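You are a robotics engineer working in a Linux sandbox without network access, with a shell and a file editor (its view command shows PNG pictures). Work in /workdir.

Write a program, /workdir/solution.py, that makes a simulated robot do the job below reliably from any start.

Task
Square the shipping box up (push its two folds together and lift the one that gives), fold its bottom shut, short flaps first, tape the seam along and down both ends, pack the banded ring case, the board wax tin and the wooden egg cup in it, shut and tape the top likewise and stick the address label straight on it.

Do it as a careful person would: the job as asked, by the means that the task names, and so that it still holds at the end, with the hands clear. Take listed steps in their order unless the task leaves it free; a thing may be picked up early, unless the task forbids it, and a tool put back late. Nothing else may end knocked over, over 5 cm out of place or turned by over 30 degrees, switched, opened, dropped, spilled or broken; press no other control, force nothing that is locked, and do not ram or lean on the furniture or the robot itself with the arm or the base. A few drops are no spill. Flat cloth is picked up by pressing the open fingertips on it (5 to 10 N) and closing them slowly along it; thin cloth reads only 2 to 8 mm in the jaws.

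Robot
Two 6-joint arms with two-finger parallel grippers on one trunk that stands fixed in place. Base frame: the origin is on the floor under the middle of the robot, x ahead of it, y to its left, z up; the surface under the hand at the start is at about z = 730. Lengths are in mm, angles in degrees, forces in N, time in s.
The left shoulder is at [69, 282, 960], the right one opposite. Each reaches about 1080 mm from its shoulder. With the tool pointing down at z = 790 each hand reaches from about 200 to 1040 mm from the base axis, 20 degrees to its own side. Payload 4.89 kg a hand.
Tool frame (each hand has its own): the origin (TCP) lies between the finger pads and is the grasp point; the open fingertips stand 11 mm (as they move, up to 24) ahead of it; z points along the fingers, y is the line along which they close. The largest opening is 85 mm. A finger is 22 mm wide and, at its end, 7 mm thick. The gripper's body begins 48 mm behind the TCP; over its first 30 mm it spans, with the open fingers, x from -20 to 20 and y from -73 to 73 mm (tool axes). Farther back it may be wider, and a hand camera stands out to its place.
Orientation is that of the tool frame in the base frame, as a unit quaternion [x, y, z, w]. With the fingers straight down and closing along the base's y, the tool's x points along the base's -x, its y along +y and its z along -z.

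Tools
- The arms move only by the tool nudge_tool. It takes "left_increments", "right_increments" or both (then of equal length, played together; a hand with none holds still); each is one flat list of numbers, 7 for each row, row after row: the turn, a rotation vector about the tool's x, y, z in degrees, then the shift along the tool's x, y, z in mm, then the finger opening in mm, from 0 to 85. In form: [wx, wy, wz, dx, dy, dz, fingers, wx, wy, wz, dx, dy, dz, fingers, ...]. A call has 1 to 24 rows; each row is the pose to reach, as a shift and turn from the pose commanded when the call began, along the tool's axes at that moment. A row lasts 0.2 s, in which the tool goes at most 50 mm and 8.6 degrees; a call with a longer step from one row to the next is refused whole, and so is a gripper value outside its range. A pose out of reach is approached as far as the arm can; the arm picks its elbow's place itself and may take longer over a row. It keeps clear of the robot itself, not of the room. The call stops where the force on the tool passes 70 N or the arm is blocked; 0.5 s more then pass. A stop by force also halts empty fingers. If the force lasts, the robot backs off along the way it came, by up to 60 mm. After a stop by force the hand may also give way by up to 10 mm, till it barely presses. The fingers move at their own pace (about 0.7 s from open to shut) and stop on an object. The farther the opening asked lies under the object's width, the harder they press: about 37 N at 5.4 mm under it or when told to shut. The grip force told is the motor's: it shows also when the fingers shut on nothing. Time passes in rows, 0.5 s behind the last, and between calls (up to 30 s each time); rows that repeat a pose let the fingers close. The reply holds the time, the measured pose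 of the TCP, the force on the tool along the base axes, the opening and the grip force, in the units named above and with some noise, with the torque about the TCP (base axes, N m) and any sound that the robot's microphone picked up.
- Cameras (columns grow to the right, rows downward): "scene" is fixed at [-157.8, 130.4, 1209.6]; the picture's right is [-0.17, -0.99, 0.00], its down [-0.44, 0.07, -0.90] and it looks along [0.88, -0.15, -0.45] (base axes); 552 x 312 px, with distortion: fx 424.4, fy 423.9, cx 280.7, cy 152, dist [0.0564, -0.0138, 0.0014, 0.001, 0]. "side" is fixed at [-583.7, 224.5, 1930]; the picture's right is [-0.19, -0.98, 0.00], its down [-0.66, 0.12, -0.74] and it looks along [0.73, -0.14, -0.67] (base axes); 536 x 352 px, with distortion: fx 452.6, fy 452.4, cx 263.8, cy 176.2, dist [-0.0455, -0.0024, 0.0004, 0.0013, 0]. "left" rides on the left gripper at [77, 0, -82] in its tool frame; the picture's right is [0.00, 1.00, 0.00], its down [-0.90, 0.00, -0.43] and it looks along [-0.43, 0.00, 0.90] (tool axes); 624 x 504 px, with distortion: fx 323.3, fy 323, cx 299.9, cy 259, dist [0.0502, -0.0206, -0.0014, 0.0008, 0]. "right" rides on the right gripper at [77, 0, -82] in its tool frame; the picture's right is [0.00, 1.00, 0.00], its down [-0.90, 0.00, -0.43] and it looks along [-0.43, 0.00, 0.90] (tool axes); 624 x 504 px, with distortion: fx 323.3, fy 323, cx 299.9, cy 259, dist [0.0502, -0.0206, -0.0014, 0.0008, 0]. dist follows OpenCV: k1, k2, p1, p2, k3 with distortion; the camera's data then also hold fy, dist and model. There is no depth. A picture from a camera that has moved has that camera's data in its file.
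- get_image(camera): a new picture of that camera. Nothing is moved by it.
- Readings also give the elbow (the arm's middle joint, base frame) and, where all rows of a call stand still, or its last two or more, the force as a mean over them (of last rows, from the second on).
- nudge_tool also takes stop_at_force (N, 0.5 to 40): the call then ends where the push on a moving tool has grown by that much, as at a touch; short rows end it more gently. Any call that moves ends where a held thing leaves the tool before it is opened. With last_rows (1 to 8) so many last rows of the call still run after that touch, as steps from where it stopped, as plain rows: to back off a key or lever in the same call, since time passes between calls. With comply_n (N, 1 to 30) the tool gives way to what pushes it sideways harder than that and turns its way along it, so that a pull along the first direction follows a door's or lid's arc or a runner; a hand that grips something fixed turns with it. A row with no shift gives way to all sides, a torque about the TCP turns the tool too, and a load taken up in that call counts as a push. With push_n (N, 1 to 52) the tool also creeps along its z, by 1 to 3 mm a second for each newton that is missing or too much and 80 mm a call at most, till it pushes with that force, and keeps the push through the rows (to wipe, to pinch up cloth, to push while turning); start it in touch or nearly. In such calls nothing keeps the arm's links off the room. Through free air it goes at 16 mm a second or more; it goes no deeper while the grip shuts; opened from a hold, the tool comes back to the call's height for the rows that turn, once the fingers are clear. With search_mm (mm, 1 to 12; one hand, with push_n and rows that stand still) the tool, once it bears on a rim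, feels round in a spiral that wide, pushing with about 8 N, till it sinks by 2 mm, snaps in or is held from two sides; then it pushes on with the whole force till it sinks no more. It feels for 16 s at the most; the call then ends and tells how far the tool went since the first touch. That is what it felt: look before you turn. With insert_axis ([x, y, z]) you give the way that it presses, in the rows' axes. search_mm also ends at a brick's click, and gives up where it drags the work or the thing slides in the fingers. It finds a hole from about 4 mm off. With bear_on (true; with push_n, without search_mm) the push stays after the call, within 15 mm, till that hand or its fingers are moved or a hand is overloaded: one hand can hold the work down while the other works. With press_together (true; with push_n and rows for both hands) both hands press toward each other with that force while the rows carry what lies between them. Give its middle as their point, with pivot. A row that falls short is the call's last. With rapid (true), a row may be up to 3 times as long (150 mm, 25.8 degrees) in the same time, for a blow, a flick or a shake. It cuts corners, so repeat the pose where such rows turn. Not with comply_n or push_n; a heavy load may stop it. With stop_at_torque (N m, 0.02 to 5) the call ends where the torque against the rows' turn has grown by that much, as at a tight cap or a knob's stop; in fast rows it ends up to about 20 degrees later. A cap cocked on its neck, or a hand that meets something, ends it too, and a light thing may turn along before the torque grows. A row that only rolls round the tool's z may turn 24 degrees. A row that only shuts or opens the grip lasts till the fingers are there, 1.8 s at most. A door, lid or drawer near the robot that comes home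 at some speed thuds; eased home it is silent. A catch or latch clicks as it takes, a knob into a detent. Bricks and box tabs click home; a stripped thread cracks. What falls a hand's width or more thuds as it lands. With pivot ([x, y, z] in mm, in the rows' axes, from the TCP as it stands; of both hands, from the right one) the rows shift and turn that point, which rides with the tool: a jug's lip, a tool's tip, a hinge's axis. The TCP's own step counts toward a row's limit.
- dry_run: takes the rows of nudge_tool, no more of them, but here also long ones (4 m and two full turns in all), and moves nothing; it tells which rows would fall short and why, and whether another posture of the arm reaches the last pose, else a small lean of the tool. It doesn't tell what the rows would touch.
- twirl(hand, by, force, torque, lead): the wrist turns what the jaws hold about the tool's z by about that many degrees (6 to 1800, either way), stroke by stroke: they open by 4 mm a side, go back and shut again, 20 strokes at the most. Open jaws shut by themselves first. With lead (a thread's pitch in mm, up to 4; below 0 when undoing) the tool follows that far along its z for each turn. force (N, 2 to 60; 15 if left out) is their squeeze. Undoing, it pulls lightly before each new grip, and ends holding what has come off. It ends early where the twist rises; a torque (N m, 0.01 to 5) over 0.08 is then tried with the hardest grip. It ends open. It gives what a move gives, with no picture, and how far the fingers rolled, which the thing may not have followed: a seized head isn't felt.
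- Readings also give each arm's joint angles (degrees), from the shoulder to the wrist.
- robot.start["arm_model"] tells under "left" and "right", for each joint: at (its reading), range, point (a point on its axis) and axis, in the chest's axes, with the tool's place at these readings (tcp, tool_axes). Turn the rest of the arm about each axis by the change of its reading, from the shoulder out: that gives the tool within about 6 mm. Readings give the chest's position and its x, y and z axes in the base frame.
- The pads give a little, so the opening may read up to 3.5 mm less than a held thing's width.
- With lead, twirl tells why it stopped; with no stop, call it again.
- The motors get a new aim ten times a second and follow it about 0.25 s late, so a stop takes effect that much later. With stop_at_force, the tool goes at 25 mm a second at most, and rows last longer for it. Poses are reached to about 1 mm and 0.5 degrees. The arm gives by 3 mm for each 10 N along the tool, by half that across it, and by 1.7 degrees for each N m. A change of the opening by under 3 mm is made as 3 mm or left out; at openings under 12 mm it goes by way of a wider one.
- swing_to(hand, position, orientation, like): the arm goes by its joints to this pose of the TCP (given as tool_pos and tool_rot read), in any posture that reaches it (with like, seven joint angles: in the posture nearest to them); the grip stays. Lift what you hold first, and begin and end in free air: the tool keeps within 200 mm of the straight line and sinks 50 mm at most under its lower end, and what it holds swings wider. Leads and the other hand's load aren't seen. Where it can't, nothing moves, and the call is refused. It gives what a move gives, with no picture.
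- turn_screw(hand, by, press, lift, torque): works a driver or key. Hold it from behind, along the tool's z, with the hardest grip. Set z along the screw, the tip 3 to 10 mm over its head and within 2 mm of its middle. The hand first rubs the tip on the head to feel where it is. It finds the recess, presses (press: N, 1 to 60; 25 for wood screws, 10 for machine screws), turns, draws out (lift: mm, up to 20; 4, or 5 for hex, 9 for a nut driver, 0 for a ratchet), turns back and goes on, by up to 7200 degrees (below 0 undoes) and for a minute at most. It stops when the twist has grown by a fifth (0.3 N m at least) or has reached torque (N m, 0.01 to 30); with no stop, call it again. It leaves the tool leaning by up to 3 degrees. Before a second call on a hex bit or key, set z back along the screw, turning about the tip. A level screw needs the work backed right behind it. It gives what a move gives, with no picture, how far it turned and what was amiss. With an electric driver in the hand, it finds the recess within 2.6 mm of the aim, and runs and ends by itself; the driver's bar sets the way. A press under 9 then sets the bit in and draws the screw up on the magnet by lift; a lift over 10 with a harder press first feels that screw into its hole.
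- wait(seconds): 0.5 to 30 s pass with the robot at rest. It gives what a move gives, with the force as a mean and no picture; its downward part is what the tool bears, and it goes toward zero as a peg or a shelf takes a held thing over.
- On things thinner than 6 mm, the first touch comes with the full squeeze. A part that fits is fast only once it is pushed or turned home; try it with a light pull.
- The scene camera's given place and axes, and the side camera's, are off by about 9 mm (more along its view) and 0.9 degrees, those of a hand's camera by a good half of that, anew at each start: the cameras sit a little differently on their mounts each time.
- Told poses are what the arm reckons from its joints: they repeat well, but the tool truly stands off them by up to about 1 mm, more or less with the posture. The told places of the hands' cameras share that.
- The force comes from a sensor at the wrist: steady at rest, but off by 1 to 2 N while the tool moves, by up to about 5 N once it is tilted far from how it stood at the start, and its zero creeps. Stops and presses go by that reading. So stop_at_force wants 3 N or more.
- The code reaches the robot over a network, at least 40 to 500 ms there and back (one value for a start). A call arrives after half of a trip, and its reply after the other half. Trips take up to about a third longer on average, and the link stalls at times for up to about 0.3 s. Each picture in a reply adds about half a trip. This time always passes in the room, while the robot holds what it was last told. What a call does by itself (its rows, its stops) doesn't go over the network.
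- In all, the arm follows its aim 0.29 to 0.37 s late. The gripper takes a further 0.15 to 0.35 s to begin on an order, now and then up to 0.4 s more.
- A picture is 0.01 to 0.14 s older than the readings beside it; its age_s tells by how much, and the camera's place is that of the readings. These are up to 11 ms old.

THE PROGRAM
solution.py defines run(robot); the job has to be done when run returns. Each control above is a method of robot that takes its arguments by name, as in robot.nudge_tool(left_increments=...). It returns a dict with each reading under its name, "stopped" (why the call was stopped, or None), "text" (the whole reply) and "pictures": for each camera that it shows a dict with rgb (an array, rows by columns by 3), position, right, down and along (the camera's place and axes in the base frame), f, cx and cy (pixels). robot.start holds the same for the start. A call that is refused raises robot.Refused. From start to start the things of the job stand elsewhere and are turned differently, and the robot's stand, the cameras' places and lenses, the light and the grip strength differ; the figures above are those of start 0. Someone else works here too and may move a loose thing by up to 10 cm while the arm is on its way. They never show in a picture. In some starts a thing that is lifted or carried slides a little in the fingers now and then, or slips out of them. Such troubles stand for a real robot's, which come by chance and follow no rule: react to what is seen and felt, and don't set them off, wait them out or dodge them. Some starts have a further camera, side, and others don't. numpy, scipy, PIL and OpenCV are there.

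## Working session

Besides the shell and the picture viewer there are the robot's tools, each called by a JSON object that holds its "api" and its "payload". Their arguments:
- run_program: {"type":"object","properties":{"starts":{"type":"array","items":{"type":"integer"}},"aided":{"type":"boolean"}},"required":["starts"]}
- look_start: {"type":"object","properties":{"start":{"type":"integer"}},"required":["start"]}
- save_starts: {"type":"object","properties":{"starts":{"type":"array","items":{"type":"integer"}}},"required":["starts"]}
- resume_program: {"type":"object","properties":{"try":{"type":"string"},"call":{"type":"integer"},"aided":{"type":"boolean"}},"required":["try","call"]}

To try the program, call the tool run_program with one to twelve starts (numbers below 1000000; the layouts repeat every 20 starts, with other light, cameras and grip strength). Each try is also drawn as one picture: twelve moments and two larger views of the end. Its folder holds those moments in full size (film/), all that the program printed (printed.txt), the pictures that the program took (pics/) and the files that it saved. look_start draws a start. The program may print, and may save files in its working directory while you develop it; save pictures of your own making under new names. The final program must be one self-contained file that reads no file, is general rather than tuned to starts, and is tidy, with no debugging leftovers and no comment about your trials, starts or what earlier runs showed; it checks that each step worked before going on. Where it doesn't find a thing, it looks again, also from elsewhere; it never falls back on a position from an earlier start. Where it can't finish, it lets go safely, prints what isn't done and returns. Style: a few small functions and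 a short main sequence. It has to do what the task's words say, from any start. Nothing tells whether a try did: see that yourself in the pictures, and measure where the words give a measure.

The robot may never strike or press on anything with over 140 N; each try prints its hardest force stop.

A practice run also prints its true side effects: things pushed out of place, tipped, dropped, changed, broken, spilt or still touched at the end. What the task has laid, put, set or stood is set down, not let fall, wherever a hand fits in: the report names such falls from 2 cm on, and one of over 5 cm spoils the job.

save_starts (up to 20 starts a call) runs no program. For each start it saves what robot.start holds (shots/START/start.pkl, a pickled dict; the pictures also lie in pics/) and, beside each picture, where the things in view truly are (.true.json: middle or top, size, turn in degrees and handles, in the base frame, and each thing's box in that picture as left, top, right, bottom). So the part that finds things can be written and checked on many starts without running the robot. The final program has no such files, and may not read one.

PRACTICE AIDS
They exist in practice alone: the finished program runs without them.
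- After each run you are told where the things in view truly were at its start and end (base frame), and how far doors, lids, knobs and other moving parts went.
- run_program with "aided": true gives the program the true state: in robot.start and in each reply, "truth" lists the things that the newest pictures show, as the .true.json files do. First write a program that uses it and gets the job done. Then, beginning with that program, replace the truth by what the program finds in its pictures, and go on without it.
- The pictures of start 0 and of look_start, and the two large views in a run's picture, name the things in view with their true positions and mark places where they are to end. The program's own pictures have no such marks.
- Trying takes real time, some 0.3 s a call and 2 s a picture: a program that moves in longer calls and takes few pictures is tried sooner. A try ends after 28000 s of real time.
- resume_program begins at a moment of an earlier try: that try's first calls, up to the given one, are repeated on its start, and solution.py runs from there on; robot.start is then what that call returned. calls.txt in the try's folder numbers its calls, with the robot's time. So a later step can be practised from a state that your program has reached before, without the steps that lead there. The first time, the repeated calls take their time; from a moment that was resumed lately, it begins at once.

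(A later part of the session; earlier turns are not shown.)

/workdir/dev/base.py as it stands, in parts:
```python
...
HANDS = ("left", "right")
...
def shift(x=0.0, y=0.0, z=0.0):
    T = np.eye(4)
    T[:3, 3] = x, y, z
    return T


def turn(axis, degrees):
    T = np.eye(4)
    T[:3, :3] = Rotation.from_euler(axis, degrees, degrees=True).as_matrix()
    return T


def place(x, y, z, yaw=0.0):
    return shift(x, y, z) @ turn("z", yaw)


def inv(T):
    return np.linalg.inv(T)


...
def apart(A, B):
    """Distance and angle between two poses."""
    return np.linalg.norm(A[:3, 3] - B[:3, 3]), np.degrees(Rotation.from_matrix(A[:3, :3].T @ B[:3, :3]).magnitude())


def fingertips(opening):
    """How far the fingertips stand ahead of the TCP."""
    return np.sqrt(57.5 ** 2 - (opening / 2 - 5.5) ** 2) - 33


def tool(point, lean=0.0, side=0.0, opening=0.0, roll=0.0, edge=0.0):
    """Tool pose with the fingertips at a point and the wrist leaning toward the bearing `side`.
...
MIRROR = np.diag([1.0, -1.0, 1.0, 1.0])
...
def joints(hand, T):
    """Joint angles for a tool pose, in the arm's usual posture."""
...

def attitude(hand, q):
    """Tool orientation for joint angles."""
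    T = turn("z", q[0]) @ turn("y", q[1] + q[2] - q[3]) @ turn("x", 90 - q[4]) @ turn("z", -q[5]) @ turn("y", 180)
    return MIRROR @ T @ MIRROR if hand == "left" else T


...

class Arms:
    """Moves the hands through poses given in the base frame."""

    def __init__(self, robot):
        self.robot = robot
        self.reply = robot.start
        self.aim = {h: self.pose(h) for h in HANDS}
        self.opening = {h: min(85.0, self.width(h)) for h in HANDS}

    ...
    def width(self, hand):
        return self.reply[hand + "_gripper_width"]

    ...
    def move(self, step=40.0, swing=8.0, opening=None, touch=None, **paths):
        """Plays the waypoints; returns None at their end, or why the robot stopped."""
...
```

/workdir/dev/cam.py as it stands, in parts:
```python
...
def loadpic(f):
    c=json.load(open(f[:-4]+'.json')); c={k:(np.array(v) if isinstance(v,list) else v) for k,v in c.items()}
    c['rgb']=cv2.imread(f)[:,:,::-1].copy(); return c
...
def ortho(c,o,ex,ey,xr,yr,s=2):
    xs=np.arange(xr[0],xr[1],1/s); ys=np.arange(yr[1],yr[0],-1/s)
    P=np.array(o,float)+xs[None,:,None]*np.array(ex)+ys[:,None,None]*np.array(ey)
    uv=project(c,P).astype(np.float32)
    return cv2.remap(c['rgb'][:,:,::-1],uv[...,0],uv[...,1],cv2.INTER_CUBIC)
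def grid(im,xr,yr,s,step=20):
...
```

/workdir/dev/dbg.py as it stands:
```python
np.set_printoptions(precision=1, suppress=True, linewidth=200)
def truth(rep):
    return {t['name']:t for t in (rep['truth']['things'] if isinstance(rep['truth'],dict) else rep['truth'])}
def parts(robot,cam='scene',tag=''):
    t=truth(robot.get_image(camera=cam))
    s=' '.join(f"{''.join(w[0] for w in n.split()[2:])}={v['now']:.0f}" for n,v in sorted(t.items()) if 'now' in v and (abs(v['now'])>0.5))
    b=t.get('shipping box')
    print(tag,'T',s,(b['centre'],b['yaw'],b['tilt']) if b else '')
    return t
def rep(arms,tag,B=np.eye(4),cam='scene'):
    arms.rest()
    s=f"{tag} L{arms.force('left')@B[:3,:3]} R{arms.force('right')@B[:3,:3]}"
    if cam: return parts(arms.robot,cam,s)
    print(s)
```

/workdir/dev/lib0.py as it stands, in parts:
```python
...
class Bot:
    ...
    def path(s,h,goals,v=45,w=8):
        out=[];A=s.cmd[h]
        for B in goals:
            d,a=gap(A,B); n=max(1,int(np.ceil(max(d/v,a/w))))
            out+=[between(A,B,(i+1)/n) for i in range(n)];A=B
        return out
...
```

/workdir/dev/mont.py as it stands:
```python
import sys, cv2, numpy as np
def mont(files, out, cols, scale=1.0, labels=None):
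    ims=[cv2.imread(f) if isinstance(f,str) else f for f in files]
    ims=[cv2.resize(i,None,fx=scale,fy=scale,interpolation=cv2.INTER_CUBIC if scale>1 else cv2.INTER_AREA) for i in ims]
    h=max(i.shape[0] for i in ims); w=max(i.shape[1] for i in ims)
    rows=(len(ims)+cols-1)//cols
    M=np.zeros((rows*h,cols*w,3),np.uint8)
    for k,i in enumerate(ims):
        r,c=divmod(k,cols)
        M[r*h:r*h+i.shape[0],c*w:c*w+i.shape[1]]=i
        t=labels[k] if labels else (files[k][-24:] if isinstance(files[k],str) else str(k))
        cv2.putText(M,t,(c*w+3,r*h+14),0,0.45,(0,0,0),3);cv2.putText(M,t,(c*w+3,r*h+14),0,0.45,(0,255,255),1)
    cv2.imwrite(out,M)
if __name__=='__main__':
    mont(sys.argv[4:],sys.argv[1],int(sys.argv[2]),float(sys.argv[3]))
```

{"api": "resume_program", "payload": {"try": "runs/013_start7", "call": 138, "aided": true}}

```text
start 7: the program ran to its end; ended at 235 s after 58 calls; force stops 0; side effects: parcel back bottom is still touched; parcel front bottom is still touched; picture: runs/016_start7/film.png
truly, at the start (base frame, mm): shipping box middle [640.0, 17.0, 732.0], turned -60.0 degrees; banded ring case middle [872.0, -371.0, 748.0], turned -71.0 degrees; shipping box inside top [606.0, -3.0, 798.0], turned -60.0 degrees; board wax tin middle [480.0, 115.0, 744.0], turned 84.0 degrees; wooden egg cup middle [539.0, 216.0, 750.0], turned 129.0 degrees; address label middle [680.0, 264.0, 805.0], turned -22.0 degrees; label feeder middle [681.0, 267.0, 767.0], turned -22.0 degrees; shipping box back bottom flap middle [637.0, -135.0, 740.0], turned to 0.0 degrees (shut 90.0, open 0.0); shipping box right bottom flap middle [656.0, -159.0, 734.0], turned to -0.0 degrees (shut 90.0, open 0.0); shipping box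 left wall middle [625.0, 43.0, 738.0], turned to 2.0 degrees (shut 90.0, open 0.0); shipping box left bottom flap middle [560.0, 5.0, 738.0], turned to 0.0 degrees (shut 90.0, open 0.0); shipping box left top flap middle [690.0, 81.0, 738.0], turned to 0.0 degrees (shut 90.0, open 0.0); shipping box back wall middle [705.0, -95.0, 740.0], turned to 178.0 degrees (shut 90.0, open 0.0); shipping box right wall middle [721.0, -122.0, 734.0], turned to 2.0 degrees (shut 90.0, open 0.0); shipping box front bottom flap middle [572.0, -23.0, 732.0], turned to 0.0 degrees (shut 90.0, open 0.0); shipping box front top flap middle [708.0, 57.0, 732.0], turned to 0.0 degrees (shut 90.0, open 0.0)
truly, at the end (base frame, mm): shipping box middle [594.0, 1.0, 841.0], turned -136.0 degrees; banded ring case middle [872.0, -371.0, 748.0], turned -71.0 degrees; shipping box inside top [641.0, -47.0, 881.0], turned -136.0 degrees; board wax tin middle [480.0, 115.0, 744.0], turned 84.0 degrees; wooden egg cup middle [539.0, 216.0, 750.0], turned 129.0 degrees; address label middle [680.0, 264.0, 805.0], turned -22.0 degrees; shipping box right bottom flap middle [594.0, -95.0, 881.0], turned to 93.5 degrees (shut 90.0, open 0.0); shipping box back bottom flap middle [660.0, -76.0, 887.0], turned to 90.2 degrees (shut 90.0, open 0.0); shipping box front bottom flap middle [617.0, -23.0, 887.0], turned to 90.3 degrees (shut 90.0, open 0.0); shipping box right wall middle [569.0, -117.0, 841.0], turned to 87.0 degrees (shut 90.0, open 0.0); shipping box back wall middle [683.0, -100.0, 841.0], turned to 93.0 degrees (shut 90.0, open 0.0); shipping box left bottom flap middle [683.0, -4.0, 883.0], turned to 89.9 degrees (shut 90.0, open 0.0); shipping box right top flap middle [569.0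, -117.0, 767.0], turned to -0.0 degrees (shut 90.0, open 0.0); shipping box left wall middle [708.0, 18.0, 841.0], turned to 87.0 degrees (shut 90.0, open 0.0); shipping box back top flap middle [682.0, -99.0, 763.0], turned to 1.2 degrees (shut 90.0, open 0.0); shipping box front top flap middle [595.0, -1.0, 763.0], turned to 2.7 degrees (shut 90.0, open 0.0)
truly, parts that move: shipping box back bottom flap turns from 90 (shut) to 0 (open) degrees: 0 at the start, 0 to 91.3 on the way, 90.2 at the end; shipping box right bottom flap turns from 90 (shut) to 0 (open) degrees: -0 at the start, -0 to 123.8 on the way, 93.5 at the end; shipping box left wall turns from 90 (shut) to 0 (open) degrees: 2 at the start, 2 to 90.4 on the way, 87 at the end; shipping box left bottom flap turns from 90 (shut) to 0 (open) degrees: 0 at the start, 0 to 105.6 on the way, 89.9 at the end; shipping box left top flap turns from 90 (shut) to 0 (open) degrees: 0 at the start, 0 to 1.4 on the way, 1.4 at the end; shipping box back wall turns from 90 (shut) to 0 (open) degrees: 178 at the start, 89.6 to 178 on the way, 93 at the end; shipping box right wall turns from 90 (shut) to 0 (open) degrees: 2 at the start, 2 to 90.4 on the way, 87 at the end; shipping box front bottom flap turns from 90 (shut) to 0 (open) degrees: 0 at the start, -2.3 to 90.3 on the way, 90.3 at the end
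short L[ 1.  -0.   0.7] R[0.1 1.9 0.3] T bbf=1 bw=93 ftf=1 lbf=54 ltf=1 lw=87 rbf=58 rw=87 ([590.0, -6.0, 841.0], -136.0, 90)
clamp L[-5.7 -0.   0.1] R[6.5 2.1 1.3] T bbf=1 bw=90 ftf=1 lbf=54 ltf=1 lw=90 rbf=58 rw=90 ([585.0, -12.0, 841.0], -135.0, 90)
open L[0.9 0.1 0.6] R[-0.3  1.3  0.3] T bbf=1 bw=92 ftf=1 lbf=54 ltf=1 lw=88 rbf=58 rw=88 ([585.0, -12.0, 841.0], -135.0, 90)
[27.9, 25.5, 0.0, 82.2, 117.4, 87.0, -16.9]
19 L[0.8 0.4 6.9] R[ 0.7  0.7 -1.1] T bw=93 fbf=-2 ftf=1 lbf=104 lw=87 rbf=124 rw=87 ([597.0, 0.0, 841.0], -137.0, 90)
20 L[ 0.3 -3.   5.1] R[-0.4  5.4  2.5] T bbf=15 bw=93 fbf=-2 ftf=4 lbf=105 lw=87 rbf=123 rw=87 ([594.0, 3.0, 841.0], -136.0, 90)
45 L[ 0.3 -2.5  4.7] R[0.1 3.5 4.7] T bbf=40 bw=93 fbf=-2 ftf=4 lbf=106 lw=87 rbf=123 rw=87 ([594.0, 3.0, 841.0], -136.0, 90)
75 L[ 0.3 -1.2  4.4] R[0.9 1.7 8.6] T bbf=64 bw=93 fbf=-2 ftf=4 lbf=106 lw=87 rbf=123 rw=87 ([594.0, 3.0, 841.0], -136.0, 90)
90 L[ 0.3 -0.6  4.5] R[-1.4  1.8  6.9] T bbf=83 bw=93 fbf=-2 ftf=4 lbf=106 lw=87 rbf=123 rw=87 ([594.0, 3.0, 841.0], -136.0, 90)
press L[ 0.2 -0.3  4.2] R[ 0.3  0.4 11.7] T bbf=91 btf=1 bw=93 fbf=-2 ftf=4 lbf=106 lw=87 rbf=123 rw=87 ([594.0, 3.0, 841.0], -136.0, 90)
left up L[-0.3 -0.3 -0.3] R[ 0.5  0.5 12.6] T bbf=91 btf=1 bw=93 fbf=-2 ftf=4 lbf=96 ltf=1 lw=87 rbf=99 rw=87 ([594.0, 3.0, 841.0], -136.0, 90)
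[38.2, 27.0, 0.0, 77.0, 106.4, 109.7, 82.9]
ready L[0.1 0.4 0.1] R[ 0.5  0.6 12.7] T bbf=90 btf=1 bw=93 fbf=-2 ftf=3 lbf=91 ltf=1 lw=87 rbf=95 rw=87 ([594.0, 3.0, 841.0], -136.0, 90)
20 L[ 4.6 -7.3  2. ] R[ 0.4  7.  11.5] T bbf=90 btf=2 bw=93 fbf=14 ftf=2 lbf=91 ltf=1 lw=87 rbf=94 rw=87 ([595.0, 0.0, 842.0], -136.0, 90)
45 L[ 5.3 -4.8  5.4] R[ 0.2  6.5 11.5] T bbf=90 btf=2 bw=93 fbf=39 lbf=91 ltf=1 lw=87 rbf=94 rw=87 ([595.0, 0.0, 841.0], -136.0, 90)
75 L[ 3.8 -2.1  5.8] R[ 0.5  4.1 11.9] T bbf=90 btf=1 bw=93 fbf=68 lbf=90 ltf=1 lw=87 rbf=94 rw=87 ([594.0, 0.0, 841.0], -136.0, 90)
90 L[ 4.4 -0.2  6. ] R[ 0.4  2.4 12.3] T bbf=90 btf=1 bw=93 fbf=84 lbf=90 ltf=1 lw=87 rbf=94 rw=87 ([594.0, 1.0, 841.0], -136.0, 90)
press L[ 3.1 -0.3  9. ] R[ 0.5  2.3 12.2] T bbf=90 btf=1 bw=93 fbf=90 lbf=90 ltf=1 lw=87 rbf=94 rw=87 ([594.0, 1.0, 841.0], -136.0, 90)
right off L[3.2 0.5 9.1] R[ 1.   0.7 -1.6] T bbf=90 btf=1 bw=93 fbf=90 ftf=3 lbf=90 lw=87 rbf=94 rw=87 ([594.0, 1.0, 841.0], -136.0, 90)
```

```bash
cd /workdir && tail -3 runs/016_start7/calls.txt && cat > dev/e11.py <<'EOF'
def grasp(phi): return tool((-50,-19.5,3),phi,180,roll=180)@shift(0,0,fingertips(0))
UPRIGHT=np.array([[0,-1,0,0],[0,0,1,0],[-1,0,0,0],[0,0,0,1.]])
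def run(robot):
    a=Arms(robot)
    B=place(638.5,-49.5,841.5,-136)
    a.move(left=shift(0,0,-4)@a.aim['left']); rep(a,'hold',B)
    a.move(right=tool((900,-300,1000),0,-135,roll=180),opening=50)
    g=truth(robot.get_image(camera='right'))['red tape gun']; print(g)
    G=place(*g['centre'],g['yaw'])
    a.move(right=[shift(0,0,120)@G@grasp(44)]); a.move(right=G@grasp(44),step=15)
    a.move(right=G@grasp(44),opening=0); print(a.width('right'))
    a.move(right=shift(0,0,200)@G@grasp(44),step=20)
    gun=lambda x,z,lean: B@shift(x,0,z)@turn('y',lean)@UPRIGHT@shift(-141.5,50.5,0)@grasp(46)
    a.move(right=gun(-160,120,0),step=25,swing=6); print(a.reply['right_joint angles'])
    a.move(right=gun(-125,-10,0),step=20); rep(a,'ready',B)
    print(truth(robot.get_image(camera='right')).get('red tape gun'))
EOF
cat dev/base.py dev/dbg.py dev/e11.py > solution.py && python3 -c "
from solution import *
B=place(638.5,-49.5,841.5,-136)
gun=lambda x,z,lean: B@shift(x,0,z)@turn('y',lean)@UPRIGHT@shift(-141.5,50.5,0)@grasp(46)
for p in ((-160,120,0),(-125,-10,0),(-125,-10,-20),(-110,60,0),(-110,60,30),(0,60,45),(110,60,60),(110,-10,90),(110,-10,120),(110,-10,36),(110,-75,90)): print(p,joints('right',gun(*p)),gun(*p)[:3,3])
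"

```

```text
194 234.0 s nudge_tool
195 235.1 s wait
196 235.2 s get_image
(-160, 120, 0) [  16.1   63.4    0.    39.1   52.1 -126.4] [ 778.   81. 1153.]
(-125, -10, 0) [  15.    70.4    0.    45.3   52.6 -127.6] [ 752.8   56.7 1023. ]
(-125, -10, -20) [  18.5   73.8    0.    36.1   58.6 -118.3] [ 798.6  100.9 1000.8]
(-110, 60, 0) [  14.5   65.5    0.    40.1   52.8 -128.2] [ 742.    46.3 1093. ]
(-110, 60, 30) [   6.9   28.6   73.    89.6   39.6 -145.1] [ 670.1  -23.1 1082.8]
(0, 60, 45) [  -5.6    9.   105.3   92.9   33.1 -170.3] [ 558.9 -130.5 1058.8]
(110, 60, 60) [-24.8  -3.1 123.3  70.6  33.7 147.1] [ 453.3 -232.5 1024.1]
(110, -10, 90) [-34.7  29.1 131.1  70.2  32.7  90. ] [ 423.7 -261.1  862.5]
(110, -10, 120) [-29.4  64.  110.5  48.1  37.3  37.7] [ 431.  -254.   762.6]
(110, -10, 36) [ -11.5    4.6  114.2   89.    42.1 -173.9] [ 498.5 -188.8 1004.6]
(110, -75, 90) [-34.7  40.3 130.2  80.5  32.7  90. ] [ 423.7 -261.1  797.5]
```

```bash
cd /workdir && cat > tmp/scan.py <<'EOF'
import sys; sys.path.insert(0,'/workdir')
from solution import *
for hand in ('right','left'):
  for yaw in range(-180,180,30):
    B=place(640,-60,841.5,yaw)
    gun=lambda x,z,lean: B@shift(x,0,z)@turn('y',lean)@UPRIGHT@shift(-141.5,50.5,0)@grasp(46)
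    Q=np.array([joints(hand,gun(*p)) for p in ((-125,-10,0),(-110,60,0),(-110,60,30),(0,60,45),(110,60,60),(110,-10,90),(110,-10,36),(110,-75,90))])
    print(hand,yaw,'q3',Q[:,2].min().round(),Q[:,2].max().round(),'q4',Q[:,3].min().round(),Q[:,3].max().round(),'q5',Q[:,4].min().round(),Q[:,4].max().round(),'q6',Q[:,5].round())
EOF
python3 tmp/scan.py
```

```text
right -180 q3 62.0 154.0 q4 -52.0 224.0 q5 46.0 69.0 q6 [-84. -84. -83. -82. -81. -90. -79. -90.]
right -150 q3 20.0 150.0 q4 58.0 124.0 q5 22.0 49.0 q6 [-116. -116. -126. -143.  170.   90. -152.   90.]
right -120 q3 0.0 106.0 q4 33.0 71.0 q5 42.0 59.0 q6 [-141. -142. -166.  166.  134.   90.  168.   90.]
right -90 q3 0.0 54.0 q4 24.0 45.0 q5 59.0 73.0 q6 [-161. -161.  168.  145.  123.   90.  149.   90.]
right -60 q3 0.0 0.0 q4 -0.0 25.0 q5 77.0 89.0 q6 [-178. -179.  151.  132.  115.   90.  136.   90.]
right -30 q3 0.0 40.0 q4 -0.0 46.0 q5 96.0 106.0 q6 [164. 163. 136. 121. 109.  90. 125.  90.]
right 0 q3 0.0 75.0 q4 -0.0 71.0 q5 114.0 123.0 q6 [139. 139. 119. 109. 102.  90. 112.  90.]
right 30 q3 0.0 103.0 q4 -0.0 109.0 q5 131.0 134.0 q6 [99. 98. 95. 93. 92. 90. 94. 90.]
right 60 q3 0.0 120.0 q4 -0.0 156.0 q5 125.0 149.0 q6 [45. 47. 54. 66. 75. 90. 66. 90.]
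right 90 q3 0.0 121.0 q4 -0.0 174.0 q5 97.0 168.0 q6 [ 7.  8.  6. 18. 36. 90. 26. 90.]
right 120 q3 47.0 110.0 q4 157.0 225.0 q5 70.0 169.0 q6 [-22. -21. -27. -24. -23. -90. -11. -90.]
right 150 q3 88.0 127.0 q4 136.0 265.0 q5 53.0 139.0 q6 [-51. -50. -53. -52. -54. -90. -40. -90.]
left -180 q3 0.0 80.0 q4 39.0 78.0 q5 125.0 157.0 q6 [ 133.  133.  152.  174. -153.  -90.  174.  -90.]
left -150 q3 0.0 0.0 q4 -0.0 32.0 q5 112.0 131.0 q6 [ 155.  155. -177. -153. -129.  -90. -158.  -90.]
left -120 q3 0.0 0.0 q4 -0.0 26.0 q5 97.0 110.0 q6 [ 173.  173. -156. -137. -119.  -90. -142.  -90.]
left -90 q3 0.0 27.0 q4 -0.0 38.0 q5 80.0 91.0 q6 [-170. -169. -141. -125. -111.  -90. -129.  -90.]
left -60 q3 0.0 69.0 q4 -0.0 64.0 q5 63.0 72.0 q6 [-148. -147. -125. -113. -104.  -90. -116.  -90.]
left -30 q3 0.0 96.0 q4 -0.0 95.0 q5 48.0 54.0 q6 [-114. -113. -104.  -99.  -96.  -90. -100.  -90.]
left 0 q3 0.0 112.0 q4 -0.0 142.0 q5 37.0 50.0 q6 [-62. -62. -69. -76. -82. -90. -76. -90.]
left 30 q3 0.0 107.0 q4 -0.0 167.0 q5 19.0 73.0 q6 [-19. -20. -20. -34. -53. -90. -40. -90.]
left 60 q3 60.0 102.0 q4 152.0 233.0 q5 1.0 100.0 q6 [10.  9. 18. 13.  3. 90. -0. 90.]
left 90 q3 63.0 130.0 q4 136.0 273.0 q5 25.0 121.0 q6 [38. 37. 44. 44. 44. 90. 31. 90.]
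left 120 q3 26.0 145.0 q4 -61.0 225.0 q5 80.0 132.0 q6 [70. 69. 70. 69. 70. 90. 63. 90.]
left 150 q3 0.0 128.0 q4 59.0 274.0 q5 133.0 162.0 q6 [104. 104. 107. 111. 117.  90. 116.  90.]
```

```bash
cd /workdir && sed -i 's/phi,180,roll=180)/phi,180,roll=0)/' dev/e11.py && cat dev/base.py dev/dbg.py dev/e11.py > solution.py && cat > tmp/scan.py <<'EOF'
import sys; sys.path.insert(0,'/workdir')
from solution import *
for c in ((540,-145),(640,-60),(715,-40),(640,30)):
  for yaw in (-120,-135,-150,-165):
    B=place(*c,841.5,yaw)
    gun=lambda x,z,lean: B@shift(x,0,z)@turn('y',lean)@UPRIGHT@shift(-141.5,50.5,0)@grasp(46)
    Q=np.array([joints('right',gun(*p)) for p in ((-125,-10,0),(-110,60,15),(-110,60,30),(-110,60,45),(0,60,45),(110,60,60),(110,-10,90),(110,-10,36),(110,-75,90),(110,-75,60))])
    print(c,yaw,'q3',Q[:,2].round(),'q4',Q[:,3].min().round(),Q[:,3].max().round(),'q5',Q[:,4].min().round(),Q[:,4].max().round(),'q6',Q[:,5].min().round(),Q[:,5].max().round())
for G in (place(994,-223,757,55),place(1064,-223,757,55),place(890,-330,757,55)): print(joints('right',G@grasp(44)),joints('right',shift(0,0,150)@G@grasp(44)))
EOF
python3 tmp/scan.py
```

```text
(540, -145) -120 q3 [ 49.  65.  82.  94. 101. 111. 117. 109. 116. 120.] q4 52.0 74.0 q5 41.0 61.0 q6 -90.0 35.0
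(540, -145) -135 q3 [ 57.  74.  92. 107. 115. 128. 138. 123. 137. 139.] q4 53.0 88.0 q5 34.0 58.0 q6 -90.0 46.0
(540, -145) -150 q3 [ 67.  84. 103. 120. 129. 141. 162. 136. 160. 157.] q4 44.0 117.0 q5 31.0 65.0 q6 -90.0 58.0
(540, -145) -165 q3 [ 78.  94. 113. 130. 142.  nan  nan 147.  nan  nan] q4 nan nan q5 nan nan q6 nan nan
(640, -60) -120 q3 [  0.  26.  57.  75.  86. 101. 106.  95. 105. 109.] q4 38.0 76.0 q5 37.0 59.0 q6 -90.0 39.0
(640, -60) -135 q3 [  0.  45.  72.  91. 104. 121. 129. 113. 128. 131.] q4 44.0 101.0 q5 31.0 53.0 q6 -90.0 51.0
(640, -60) -150 q3 [ 28.  61.  85. 104. 119. 141. 150. 128. 148. 152.] q4 67.0 134.0 q5 22.0 49.0 q6 -90.0 64.0
(640, -60) -165 q3 [ 49.  73.  95. 112. 129. 159. 147. 140. 139. 163.] q4 -40.0 238.0 q5 6.0 46.0 q6 58.0 90.0
(715, -40) -120 q3 [ 0.  0. 31. 57. 72. 89. 93. 82. 93. 97.] q4 38.0 73.0 q5 36.0 59.0 q6 -90.0 39.0
(715, -40) -135 q3 [  0.   0.  53.  77.  92. 112. 117. 102. 117. 120.] q4 46.0 98.0 q5 26.0 53.0 q6 -90.0 51.0
(715, -40) -150 q3 [  0.  36.  69.  90. 108. 135. 137. 118. 136. 142.] q4 55.0 148.0 q5 9.0 49.0 q6 -90.0 65.0
(715, -40) -165 q3 [  3.  55.  80.  98. 117. 147. 138. 129. 131. 148.] q4 -63.0 230.0 q5 20.0 46.0 q6 70.0 90.0
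(640, 30) -120 q3 [  0.   0.  50.  72.  86. 104. 109.  96. 108. 112.] q4 41.0 83.0 q5 33.0 56.0 q6 -90.0 44.0
(640, 30) -135 q3 [  0.  35.  67.  89. 104. 126. 131. 113. 130. 134.] q4 49.0 116.0 q5 22.0 51.0 q6 -90.0 57.0
(640, 30) -150 q3 [  0.  53.  80.  99. 117. 147. 148. 128. 147. 152.] q4 59.0 189.0 q5 1.0 47.0 q6 -90.0 72.0
(640, 30) -165 q3 [ 40.  67.  89. 105. 123. 150. 141. 135. 134. 150.] q4 -56.0 250.0 q5 40.0 46.0 q6 86.0 90.0
[ -8.9  68.9  55.  146.9  51.4 -55.7] [ -8.9  57.3  54.4 134.7  51.4 -55.7]
[ -8.2  82.2  26.1 131.9  51.7 -54.9] [ -8.2  71.9  25.  120.5  51.7 -54.9]
[-18.5  56.3  81.1 152.7  48.2 -67.6] [-18.5  43.   79.9 138.3  48.2 -67.6]/workdir/solution.py:84: RuntimeWarning: invalid value encountered in arcsin
  q1 = np.degrees(np.arctan2(wrist[1], wrist[0]) - np.arcsin(134 / np.hypot(*wrist[:2])))
```

```bash
cd /workdir && cat > dev/e11.py <<'EOF'
def grasp(phi): return tool((-50,-19.5,3),phi,180)@shift(0,0,fingertips(0))
UPRIGHT=np.array([[0,-1,0,0],[0,0,1,0],[-1,0,0,0],[0,0,0,1.]])
def run(robot):
    a=Arms(robot)
    B=place(638.5,-49.5,841.5,-136)
    a.move(left=shift(0,0,-4)@a.aim['left']); rep(a,'hold',B)
    a.move(right=tool((960,-260,960),0,-135,roll=0),opening=50)
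    g=truth(robot.get_image(camera='right'))['red tape gun']; print(g)
    G=place(*g['centre'],g['yaw'])
    a.move(right=[shift(0,0,120)@G@grasp(44)]); a.move(right=G@grasp(44),step=15)
    a.move(right=G@grasp(44),opening=0); print(a.width('right'))
    a.move(right=shift(0,0,200)@G@grasp(44),step=20)
    gun=lambda x,z,lean: B@shift(x,0,z)@turn('y',lean)@UPRIGHT@shift(-141.5,50.5,0)@grasp(46)
    a.move(right=[B@shift(0,200,0)@inv(B)@gun(-160,120,30),gun(-160,120,30)],step=25,swing=6); print(a.reply['right_joint angles'])
    a.move(right=gun(-130,-10,30),step=20); rep(a,'ready',B)
    print(truth(robot.get_image(camera='right')).get('red tape gun'))
    for x in (-120,-116,-112,-108,-105):
        a.move(right=gun(x,-10,30),step=5); rep(a,x,B)
EOF
cat dev/base.py dev/dbg.py dev/e11.py > solution.py
```

```text
(no output)
```

{"api": "resume_program", "payload": {"try": "runs/016_start7", "call": 195, "aided": true}}

```text
start 7: the program crashed; ended at 240 s after 5 calls; force stops 0; side effects: parcel back bottom is still touched; parcel front bottom is still touched; picture: runs/017_start7/film.png
truly, at the start (base frame, mm): shipping box middle [640.0, 17.0, 732.0], turned -60.0 degrees; banded ring case middle [872.0, -371.0, 748.0], turned -71.0 degrees; shipping box inside top [606.0, -3.0, 798.0], turned -60.0 degrees; board wax tin middle [480.0, 115.0, 744.0], turned 84.0 degrees; wooden egg cup middle [539.0, 216.0, 750.0], turned 129.0 degrees; address label middle [680.0, 264.0, 805.0], turned -22.0 degrees; label feeder middle [681.0, 267.0, 767.0], turned -22.0 degrees; shipping box back bottom flap middle [637.0, -135.0, 740.0], turned to 0.0 degrees (shut 90.0, open 0.0); shipping box right bottom flap middle [656.0, -159.0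, 734.0], turned to -0.0 degrees (shut 90.0, open 0.0); shipping box left wall middle [625.0, 43.0, 738.0], turned to 2.0 degrees (shut 90.0, open 0.0); shipping box left bottom flap middle [560.0, 5.0, 738.0], turned to 0.0 degrees (shut 90.0, open 0.0); shipping box left top flap middle [690.0, 81.0, 738.0], turned to 0.0 degrees (shut 90.0, open 0.0); shipping box back wall middle [705.0, -95.0, 740.0], turned to 178.0 degrees (shut 90.0, open 0.0); shipping box right wall middle [721.0, -122.0, 734.0], turned to 2.0 degrees (shut 90.0, open 0.0); shipping box front bottom flap middle [572.0, -23.0, 732.0], turned to 0.0 degrees (shut 90.0, open 0.0); shipping box front top flap middle [708.0, 57.0, 732.0], turned to 0.0 degrees (shut 90.0, open 0.0)
truly, at the end (base frame, mm): shipping box middle [595.0, 0.0, 841.0], turned -136.0 degrees; banded ring case middle [872.0, -371.0, 748.0], turned -71.0 degrees; shipping box inside top [642.0, -48.0, 881.0], turned -136.0 degrees; board wax tin middle [480.0, 115.0, 744.0], turned 84.0 degrees; address label middle [680.0, 264.0, 805.0], turned -22.0 degrees; shipping box right bottom flap middle [595.0, -96.0, 881.0], turned to 93.2 degrees (shut 90.0, open 0.0); shipping box back bottom flap middle [661.0, -77.0, 887.0], turned to 90.4 degrees (shut 90.0, open 0.0); shipping box front bottom flap middle [618.0, -24.0, 887.0], turned to 90.4 degrees (shut 90.0, open 0.0); shipping box right wall middle [570.0, -118.0, 841.0], turned to 87.0 degrees (shut 90.0, open 0.0); shipping box back wall middle [684.0, -101.0, 841.0], turned to 93.0 degrees (shut 90.0, open 0.0); shipping box left bottom flap middle [684.0, -5.0, 883.0], turned to 90.0 degrees (shut 90.0, open 0.0); shipping box right top flap middle [570.0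, -118.0, 767.0], turned to -0.0 degrees (shut 90.0, open 0.0); shipping box left wall middle [709.0, 17.0, 841.0], turned to 87.0 degrees (shut 90.0, open 0.0); shipping box back top flap middle [683.0, -100.0, 763.0], turned to 2.5 degrees (shut 90.0, open 0.0); shipping box front top flap middle [596.0, -1.0, 763.0], turned to 1.4 degrees (shut 90.0, open 0.0); shipping box left top flap middle [708.0, 16.0, 767.0], turned to 1.4 degrees (shut 90.0, open 0.0)
truly, parts that move: shipping box back bottom flap turns from 90 (shut) to 0 (open) degrees: 0 at the start, 0 to 91.3 on the way, 90.4 at the end; shipping box right bottom flap turns from 90 (shut) to 0 (open) degrees: -0 at the start, -0 to 123.8 on the way, 93.2 at the end; shipping box left wall turns from 90 (shut) to 0 (open) degrees: 2 at the start, 2 to 90 on the way, 87 at the end; shipping box left bottom flap turns from 90 (shut) to 0 (open) degrees: 0 at the start, 0 to 105.6 on the way, 90 at the end; shipping box left top flap turns from 90 (shut) to 0 (open) degrees: 0 at the start, 0 to 1.4 on the way, 1.4 at the end; shipping box back wall turns from 90 (shut) to 0 (open) degrees: 178 at the start, 90 to 178 on the way, 93 at the end; shipping box right wall turns from 90 (shut) to 0 (open) degrees: 2 at the start, 2 to 90 on the way, 87 at the end; shipping box front bottom flap turns from 90 (shut) to 0 (open) degrees: 0 at the start, -2.3 to 90.4 on the way, 90.4 at the end
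hold L[ 3.  -0.5 16.9] R[ 0.9  0.7 -1.6] T bbf=90 btf=2 bw=93 fbf=90 ftf=2 lbf=90 lw=87 rbf=93 rw=87 ([595.0, 0.0, 841.0], -136.0, 90)
SHORT right [103.8  42. ] [2.5, 67.7, 0.0, 4.0, 61.6, 79.0, -82.8]
Traceback (most recent call last):
  File "solution.py", line 204, in run
    g=truth(robot.get_image(camera='right'))['red tape gun']; print(g)
      ~~~~~~~~~~~~~~~~~~~~~~~~~~~~~~~~~~~~~~^^^^^^^^^^^^^^^^
KeyError: 'red tape gun'
```

```bash
cd /workdir && python3 - <<'EOF'
s=open('dev/base.py').read()
a=s.index('def attitude'); b=s.index('class Arms')
s=s[:a]+'''def forward(hand, q):
    """Tool pose for joint angles."""
    T = (shift(60, -420, 960) @ turn("z", q[0]) @ turn("y", q[1]) @ shift(z=425) @ turn("y", q[2]) @ shift(0, 134, 392)
         @ turn("y", -q[3]) @ shift(100) @ turn("x", 90 - q[4]) @ turn("z", -q[5]) @ turn("y", 180) @ shift(z=242))
    return MIRROR @ T @ MIRROR if hand == "left" else T


def between(hand, A, B, s):
    """A pose on the way from A to B; wide turns follow the joints, which keeps the arm within its range."""
    T = shift(*((1 - s) * A[:3, 3] + s * B[:3, 3]))
    if apart(A, B)[1] > 40 and s < 1:
        J = forward(hand, (1 - s) * joints(hand, A) + s * joints(hand, B))
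        return shift(z=max(0.0, T[2, 3] - J[2, 3])) @ J
    T[:3, :3] = A[:3, :3] @ Rotation.from_rotvec(s * Rotation.from_matrix(A[:3, :3].T @ B[:3, :3]).as_rotvec()).as_matrix()
    return T


'''+s[b:]
open('dev/base.py','w').write(s)
EOF
sed -i 's/tool((960,-260,960),0,-135,roll=0)/tool((930,-290,960),15,-135,roll=0)/' dev/e11.py; cat dev/base.py dev/dbg.py dev/e11.py > solution.py; python3 -c "
from solution import *
T=tool((930,-290,960),15,-135)
for h in HANDS: print(joints(h,T),apart(forward(h,joints(h,T)),T))
"
```

```text
[ 35.8  75.9   0.   78.4 104.8  80.5] (np.float64(224.31481749449392), np.float64(9.11066606824888e-15))
[ -3.7  49.9  45.  105.   78.8 -47.7] (np.float64(4.1382633578908315e-13), np.float64(1.3117131245734322e-14))
```

{"api": "resume_program", "payload": {"try": "runs/016_start7", "call": 195, "aided": true}}

```text
start 7: the program crashed; ended at 241 s after 5 calls; force stops 0; side effects: parcel back bottom is still touched; parcel front bottom is still touched; picture: runs/018_start7/film.png
truly, at the start (base frame, mm): shipping box middle [640.0, 17.0, 732.0], turned -60.0 degrees; banded ring case middle [872.0, -371.0, 748.0], turned -71.0 degrees; shipping box inside top [606.0, -3.0, 798.0], turned -60.0 degrees; board wax tin middle [480.0, 115.0, 744.0], turned 84.0 degrees; wooden egg cup middle [539.0, 216.0, 750.0], turned 129.0 degrees; address label middle [680.0, 264.0, 805.0], turned -22.0 degrees; label feeder middle [681.0, 267.0, 767.0], turned -22.0 degrees; shipping box back bottom flap middle [637.0, -135.0, 740.0], turned to 0.0 degrees (shut 90.0, open 0.0); shipping box right bottom flap middle [656.0, -159.0, 734.0], turned to -0.0 degrees (shut 90.0, open 0.0); shipping box left wall middle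 [625.0, 43.0, 738.0], turned to 2.0 degrees (shut 90.0, open 0.0); shipping box left bottom flap middle [560.0, 5.0, 738.0], turned to 0.0 degrees (shut 90.0, open 0.0); shipping box left top flap middle [690.0, 81.0, 738.0], turned to 0.0 degrees (shut 90.0, open 0.0); shipping box back wall middle [705.0, -95.0, 740.0], turned to 178.0 degrees (shut 90.0, open 0.0); shipping box right wall middle [721.0, -122.0, 734.0], turned to 2.0 degrees (shut 90.0, open 0.0); shipping box front bottom flap middle [572.0, -23.0, 732.0], turned to 0.0 degrees (shut 90.0, open 0.0); shipping box front top flap middle [708.0, 57.0, 732.0], turned to 0.0 degrees (shut 90.0, open 0.0)
truly, at the end (base frame, mm): shipping box middle [595.0, 0.0, 841.0], turned -136.0 degrees; banded ring case middle [872.0, -371.0, 748.0], turned -71.0 degrees; shipping box inside top [642.0, -48.0, 881.0], turned -136.0 degrees; board wax tin middle [480.0, 115.0, 744.0], turned 84.0 degrees; wooden egg cup middle [539.0, 216.0, 750.0], turned 129.0 degrees; address label middle [680.0, 264.0, 805.0], turned -22.0 degrees; shipping box right bottom flap middle [595.0, -96.0, 881.0], turned to 93.0 degrees (shut 90.0, open 0.0); shipping box back bottom flap middle [661.0, -77.0, 887.0], turned to 90.4 degrees (shut 90.0, open 0.0); shipping box front bottom flap middle [618.0, -24.0, 887.0], turned to 90.4 degrees (shut 90.0, open 0.0); shipping box right wall middle [570.0, -118.0, 841.0], turned to 87.0 degrees (shut 90.0, open 0.0); shipping box back wall middle [684.0, -101.0, 841.0], turned to 93.0 degrees (shut 90.0, open 0.0); shipping box left bottom flap middle [684.0, -5.0, 883.0], turned to 90.0 degrees (shut 90.0, open 0.0); shipping box right top flap middle [570.0, -118.0, 767.0],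 turned to -0.0 degrees (shut 90.0, open 0.0); shipping box left wall middle [709.0, 17.0, 841.0], turned to 87.0 degrees (shut 90.0, open 0.0); shipping box back top flap middle [683.0, -100.0, 763.0], turned to 2.5 degrees (shut 90.0, open 0.0); shipping box left top flap middle [708.0, 16.0, 767.0], turned to 1.4 degrees (shut 90.0, open 0.0)
truly, parts that move: shipping box back bottom flap turns from 90 (shut) to 0 (open) degrees: 0 at the start, 0 to 90.4 on the way, 90.4 at the end; shipping box right bottom flap turns from 90 (shut) to 0 (open) degrees: -0 at the start, -0 to 93.5 on the way, 93 at the end; shipping box left wall turns from 90 (shut) to 0 (open) degrees: 2 at the start, 2 to 87 on the way, 87 at the end; shipping box left bottom flap turns from 90 (shut) to 0 (open) degrees: 0 at the start, 0 to 90 on the way, 90 at the end; shipping box left top flap turns from 90 (shut) to 0 (open) degrees: 0 at the start, 0 to 1.4 on the way, 1.4 at the end; shipping box back wall turns from 90 (shut) to 0 (open) degrees: 178 at the start, 93 to 178 on the way, 93 at the end; shipping box right wall turns from 90 (shut) to 0 (open) degrees: 2 at the start, 2 to 87 on the way, 87 at the end; shipping box front bottom flap turns from 90 (shut) to 0 (open) degrees: 0 at the start, 0 to 90.4 on the way, 90.4 at the end
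hold L[ 3.  -0.5 16.9] R[ 0.9  0.7 -1.6] T bbf=90 btf=2 bw=93 fbf=90 lbf=90 ltf=1 lw=87 rbf=93 rw=87 ([595.0, 0.0, 841.0], -136.0, 90)
Traceback (most recent call last):
  File "solution.py", line 204, in run
    g=truth(robot.get_image(camera='right'))['red tape gun']; print(g)
      ~~~~~~~~~~~~~~~~~~~~~~~~~~~~~~~~~~~~~~^^^^^^^^^^^^^^^^
KeyError: 'red tape gun'
```

```bash
cd /workdir && ls runs/018_start7/pics; python3 dev/mont.py tmp/a.png 2 1 runs/018_start7/pics/*_right.png runs/018_start7/pics/*_scene.png
```

```text
238_scene.json
238_scene.png
240_right.json
240_right.png
```

View /workdir/tmp/a.png

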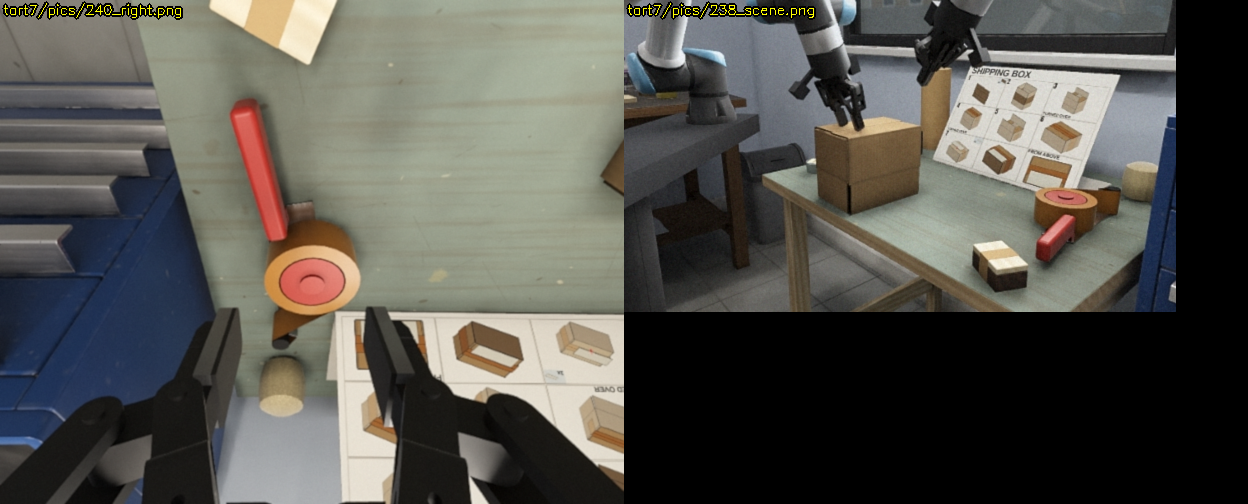

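```bash
cd /workdir && cat > tmp/g.py <<'EOF'
import sys; sys.path.insert(0,'/workdir/dev')
from cam import *
c=loadpic('/workdir/runs/018_start7/pics/240_right.png')
o=ortho(c,(0,0,778),(1,0,0),(0,1,0),(850,1200),(-420,-50),2)
cv2.imwrite('/workdir/tmp/a.png',grid(o,(850,1200),(-420,-50),2,50))
f=o.astype(float); red=((f[...,2]>1.7*f[...,1])&(f[...,0]>0.75*f[...,1])&(f[...,2]>90)).astype(np.uint8)
red=cv2.morphologyEx(red,cv2.MORPH_OPEN,np.ones((5,5)))
n,l,st,ce=cv2.connectedComponentsWithStats(red)
for i in range(1,n):
    if st[i,4]>500:
        p=np.argwhere(l==i)[:,::-1]/2*[1,-1]+[850,-50]; print(st[i,4],cv2.minAreaRect(p.astype(np.float32)))
print(c['position'])
EOF
python3 tmp/g.py
```

```text
15453 ((1036.04248046875, -168.5236053466797), (72.45609283447266, 67.23458862304688), 79.3803482055664)
12334 ((976.1199340820312, -290.59814453125), (133.1600341796875, 25.957321166992188), 55.491477966308594)
[ 858.2 -362.2 1043.5]
```

View /workdir/tmp/a.png

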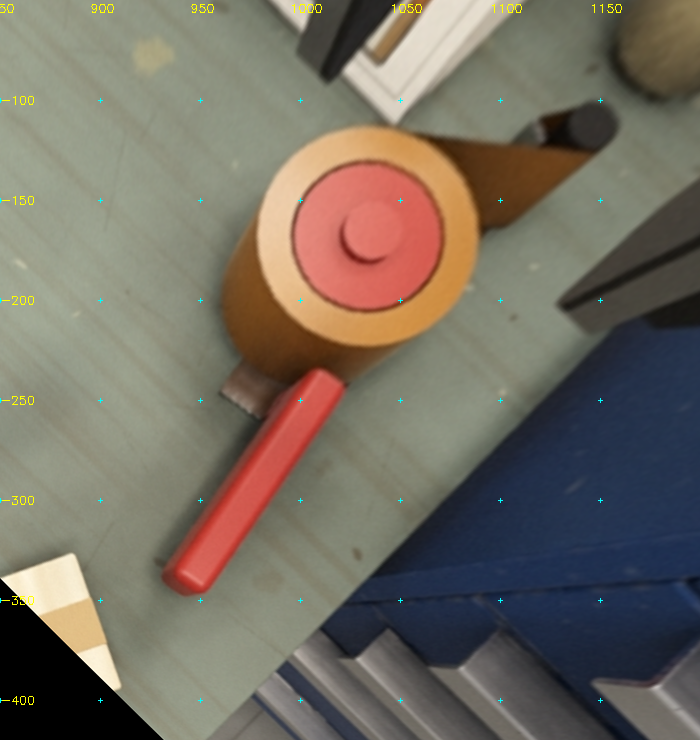

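```bash
cd /workdir && python3 - <<'EOF'
s=open('dev/e11.py').read()
s=s.replace("""    g=truth(robot.get_image(camera='right'))['red tape gun']; print(g)
    G=place(*g['centre'],g['yaw'])
""","    G=place(1013,-204,757,55.5)\n")
open('dev/e11.py','w').write(s)
EOF
cat dev/base.py dev/dbg.py dev/e11.py > solution.py
```

```text
(no output)
```

{"api": "resume_program", "payload": {"try": "runs/016_start7", "call": 195, "aided": true}}

```text
start 7: the program ran to its end; ended at 271 s after 29 calls; force stops 0; side effects: parcel back bottom is still touched; parcel front bottom is still touched; parcel gun is still touched; picture: runs/019_start7/film.png
truly, at the start (base frame, mm): shipping box middle [640.0, 17.0, 732.0], turned -60.0 degrees; banded ring case middle [872.0, -371.0, 748.0], turned -71.0 degrees; shipping box inside top [606.0, -3.0, 798.0], turned -60.0 degrees; board wax tin middle [480.0, 115.0, 744.0], turned 84.0 degrees; wooden egg cup middle [539.0, 216.0, 750.0], turned 129.0 degrees; address label middle [680.0, 264.0, 805.0], turned -22.0 degrees; label feeder middle [681.0, 267.0, 767.0], turned -22.0 degrees; shipping box back bottom flap middle [637.0, -135.0, 740.0], turned to 0.0 degrees (shut 90.0, open 0.0); shipping box right bottom flap middle [656.0, -159.0, 734.0], turned to -0.0 degrees (shut 90.0, open 0.0); shipping box left wall middle [625.0, 43.0, 738.0], turned to 2.0 degrees (shut 90.0, open 0.0); shipping box left bottom flap middle [560.0, 5.0, 738.0], turned to 0.0 degrees (shut 90.0, open 0.0); shipping box left top flap middle [690.0, 81.0, 738.0], turned to 0.0 degrees (shut 90.0, open 0.0); shipping box back wall middle [705.0, -95.0, 740.0], turned to 178.0 degrees (shut 90.0, open 0.0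); shipping box right wall middle [721.0, -122.0, 734.0], turned to 2.0 degrees (shut 90.0, open 0.0); shipping box front bottom flap middle [572.0, -23.0, 732.0], turned to 0.0 degrees (shut 90.0, open 0.0); shipping box front top flap middle [708.0, 57.0, 732.0], turned to 0.0 degrees (shut 90.0, open 0.0)
truly, at the end (base frame, mm): shipping box middle [595.0, 0.0, 841.0], turned -136.0 degrees; banded ring case middle [872.0, -371.0, 748.0], turned -71.0 degrees; shipping box inside top [642.0, -48.0, 881.0], turned -136.0 degrees; board wax tin middle [480.0, 115.0, 744.0], turned 84.0 degrees; wooden egg cup middle [539.0, 216.0, 750.0], turned 129.0 degrees; address label middle [680.0, 264.0, 805.0], turned -22.0 degrees; shipping box right bottom flap middle [595.0, -96.0, 883.0], turned to 90.6 degrees (shut 90.0, open 0.0); shipping box back bottom flap middle [661.0, -77.0, 887.0], turned to 90.4 degrees (shut 90.0, open 0.0); shipping box front bottom flap middle [619.0, -24.0, 887.0], turned to 90.4 degrees (shut 90.0, open 0.0); red tape gun middle [797.0, -94.0, 960.0], turned 40.0 degrees; shipping box right wall middle [570.0, -118.0, 841.0], turned to 87.0 degrees (shut 90.0, open 0.0); shipping box back wall middle [684.0, -101.0, 841.0], turned to 93.0 degrees (shut 90.0, open 0.0); shipping box left bottom flap middle [684.0, -5.0, 883.0], turned to 90.0 degrees (shut 90.0, open 0.0); shipping box right top flap middle [570.0, -118.0, 767.0], turned to -0.0 degrees (shut 90.0, open 0.0); shipping box left wall middle [709.0, 17.0, 841.0], turned to 87.0 degrees (shut 90.0, open 0.0); shipping box back top flap middle [683.0, -100.0, 763.0], turned to 2.5 degrees (shut 90.0, open 0.0)
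truly, parts that move: shipping box back bottom flap turns from 90 (shut) to 0 (open) degrees: 0 at the start, 0 to 90.4 on the way, 90.4 at the end; shipping box right bottom flap turns from 90 (shut) to 0 (open) degrees: -0 at the start, -0 to 93.5 on the way, 90.6 at the end; shipping box left wall turns from 90 (shut) to 0 (open) degrees: 2 at the start, 2 to 87 on the way, 87 at the end; shipping box left bottom flap turns from 90 (shut) to 0 (open) degrees: 0 at the start, 0 to 90 on the way, 90 at the end; shipping box left top flap turns from 90 (shut) to 0 (open) degrees: 0 at the start, 0 to 1.4 on the way, 1.4 at the end; shipping box back wall turns from 90 (shut) to 0 (open) degrees: 178 at the start, 93 to 178 on the way, 93 at the end; shipping box right wall turns from 90 (shut) to 0 (open) degrees: 2 at the start, 2 to 87 on the way, 87 at the end; shipping box front bottom flap turns from 90 (shut) to 0 (open) degrees: 0 at the start, 0 to 90.4 on the way, 90.4 at the end
hold L[ 3.  -0.5 16.9] R[ 0.9  0.7 -1.6] T bbf=90 btf=2 bw=93 fbf=90 lbf=90 ltf=1 lw=87 rbf=93 rw=87 ([595.0, 0.0, 841.0], -136.0, 90)
21.8
SHORT right [129.4   6.2] [-2.2, 60.2, 0.0, 7.8, 49.2, 42.4, 18.3]
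SHORT right [130.9   5.9] [1.5, 44.2, 0.0, 39.5, 68.6, 41.5, 23.6]
[1.5, 44.2, 0.0, 39.5, 68.6, 41.5, 23.6]
SHORT right [140.4   5.9] [0.0, 43.7, 0.0, 59.3, 86.3, 41.9, 21.4]
ready L[ 2.7  0.1 16.4] R[ 1.2  2.4 -4.6] T bbf=90 btf=3 bw=93 fbf=90 lbf=90 lw=87 rbf=91 rw=87 ([595.0, -1.0, 841.0], -136.0, 90)
{'name': 'red tape gun', 'centre': [816.0, -76.0, 962.0], 'size': [307.0, 125.0, 58.0], 'yaw': 40.0, 'tilt': 86, 'foot_top_z': [798.0, 1126.0], 'handles': [[766.0, -121.0, 1030.0]]}
SHORT right [140.9   5.9] [-0.6, 42.5, 0.0, 61.3, 86.6, 42.0, 20.6]
-120 L[ 2.8  0.1 16.4] R[ 1.1  2.2 -5. ] T bbf=90 btf=3 bw=93 fbf=90 lbf=90 lw=87 rbf=91 rw=87 ([595.0, 0.0, 841.0], -136.0, 90)
SHORT right [140.9   5.9] [-0.8, 42.0, 0.0, 62.4, 86.8, 42.1, 20.3]
-116 L[ 2.8  0.1 16.4] R[ 0.8  2.2 -5.2] T bbf=90 btf=3 bw=93 fbf=90 lbf=90 lw=87 rbf=91 rw=87 ([595.0, 0.0, 841.0], -136.0, 90)
SHORT right [141.3   5.9] [-1.0, 41.6, 0.0, 63.0, 86.8, 42.2, 20.0]
-112 L[ 2.6  0.1 16.5] R[ 1.1  2.2 -5.2] T bbf=90 btf=2 bw=93 fbf=90 lbf=90 lw=87 rbf=91 rw=87 ([595.0, 0.0, 841.0], -136.0, 90)
SHORT right [140.8   5.9] [-1.2, 41.0, 0.0, 63.9, 86.9, 42.2, 19.7]
-108 L[ 2.6  0.1 16.5] R[ 0.8  1.9 -5. ] T bbf=90 btf=2 bw=93 fbf=90 lbf=90 lw=87 rbf=91 rw=87 ([595.0, 0.0, 841.0], -136.0, 90)
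SHORT right [140.7   5.9] [-1.4, 40.6, 0.0, 64.6, 87.0, 42.3, 19.4]
-105 L[ 2.6  0.1 16.4] R[ 1.   2.5 -5.3] T bbf=90 btf=2 bw=93 fbf=90 lbf=90 lw=87 rbf=91 rw=87 ([595.0, 0.0, 841.0], -136.0, 90)
```

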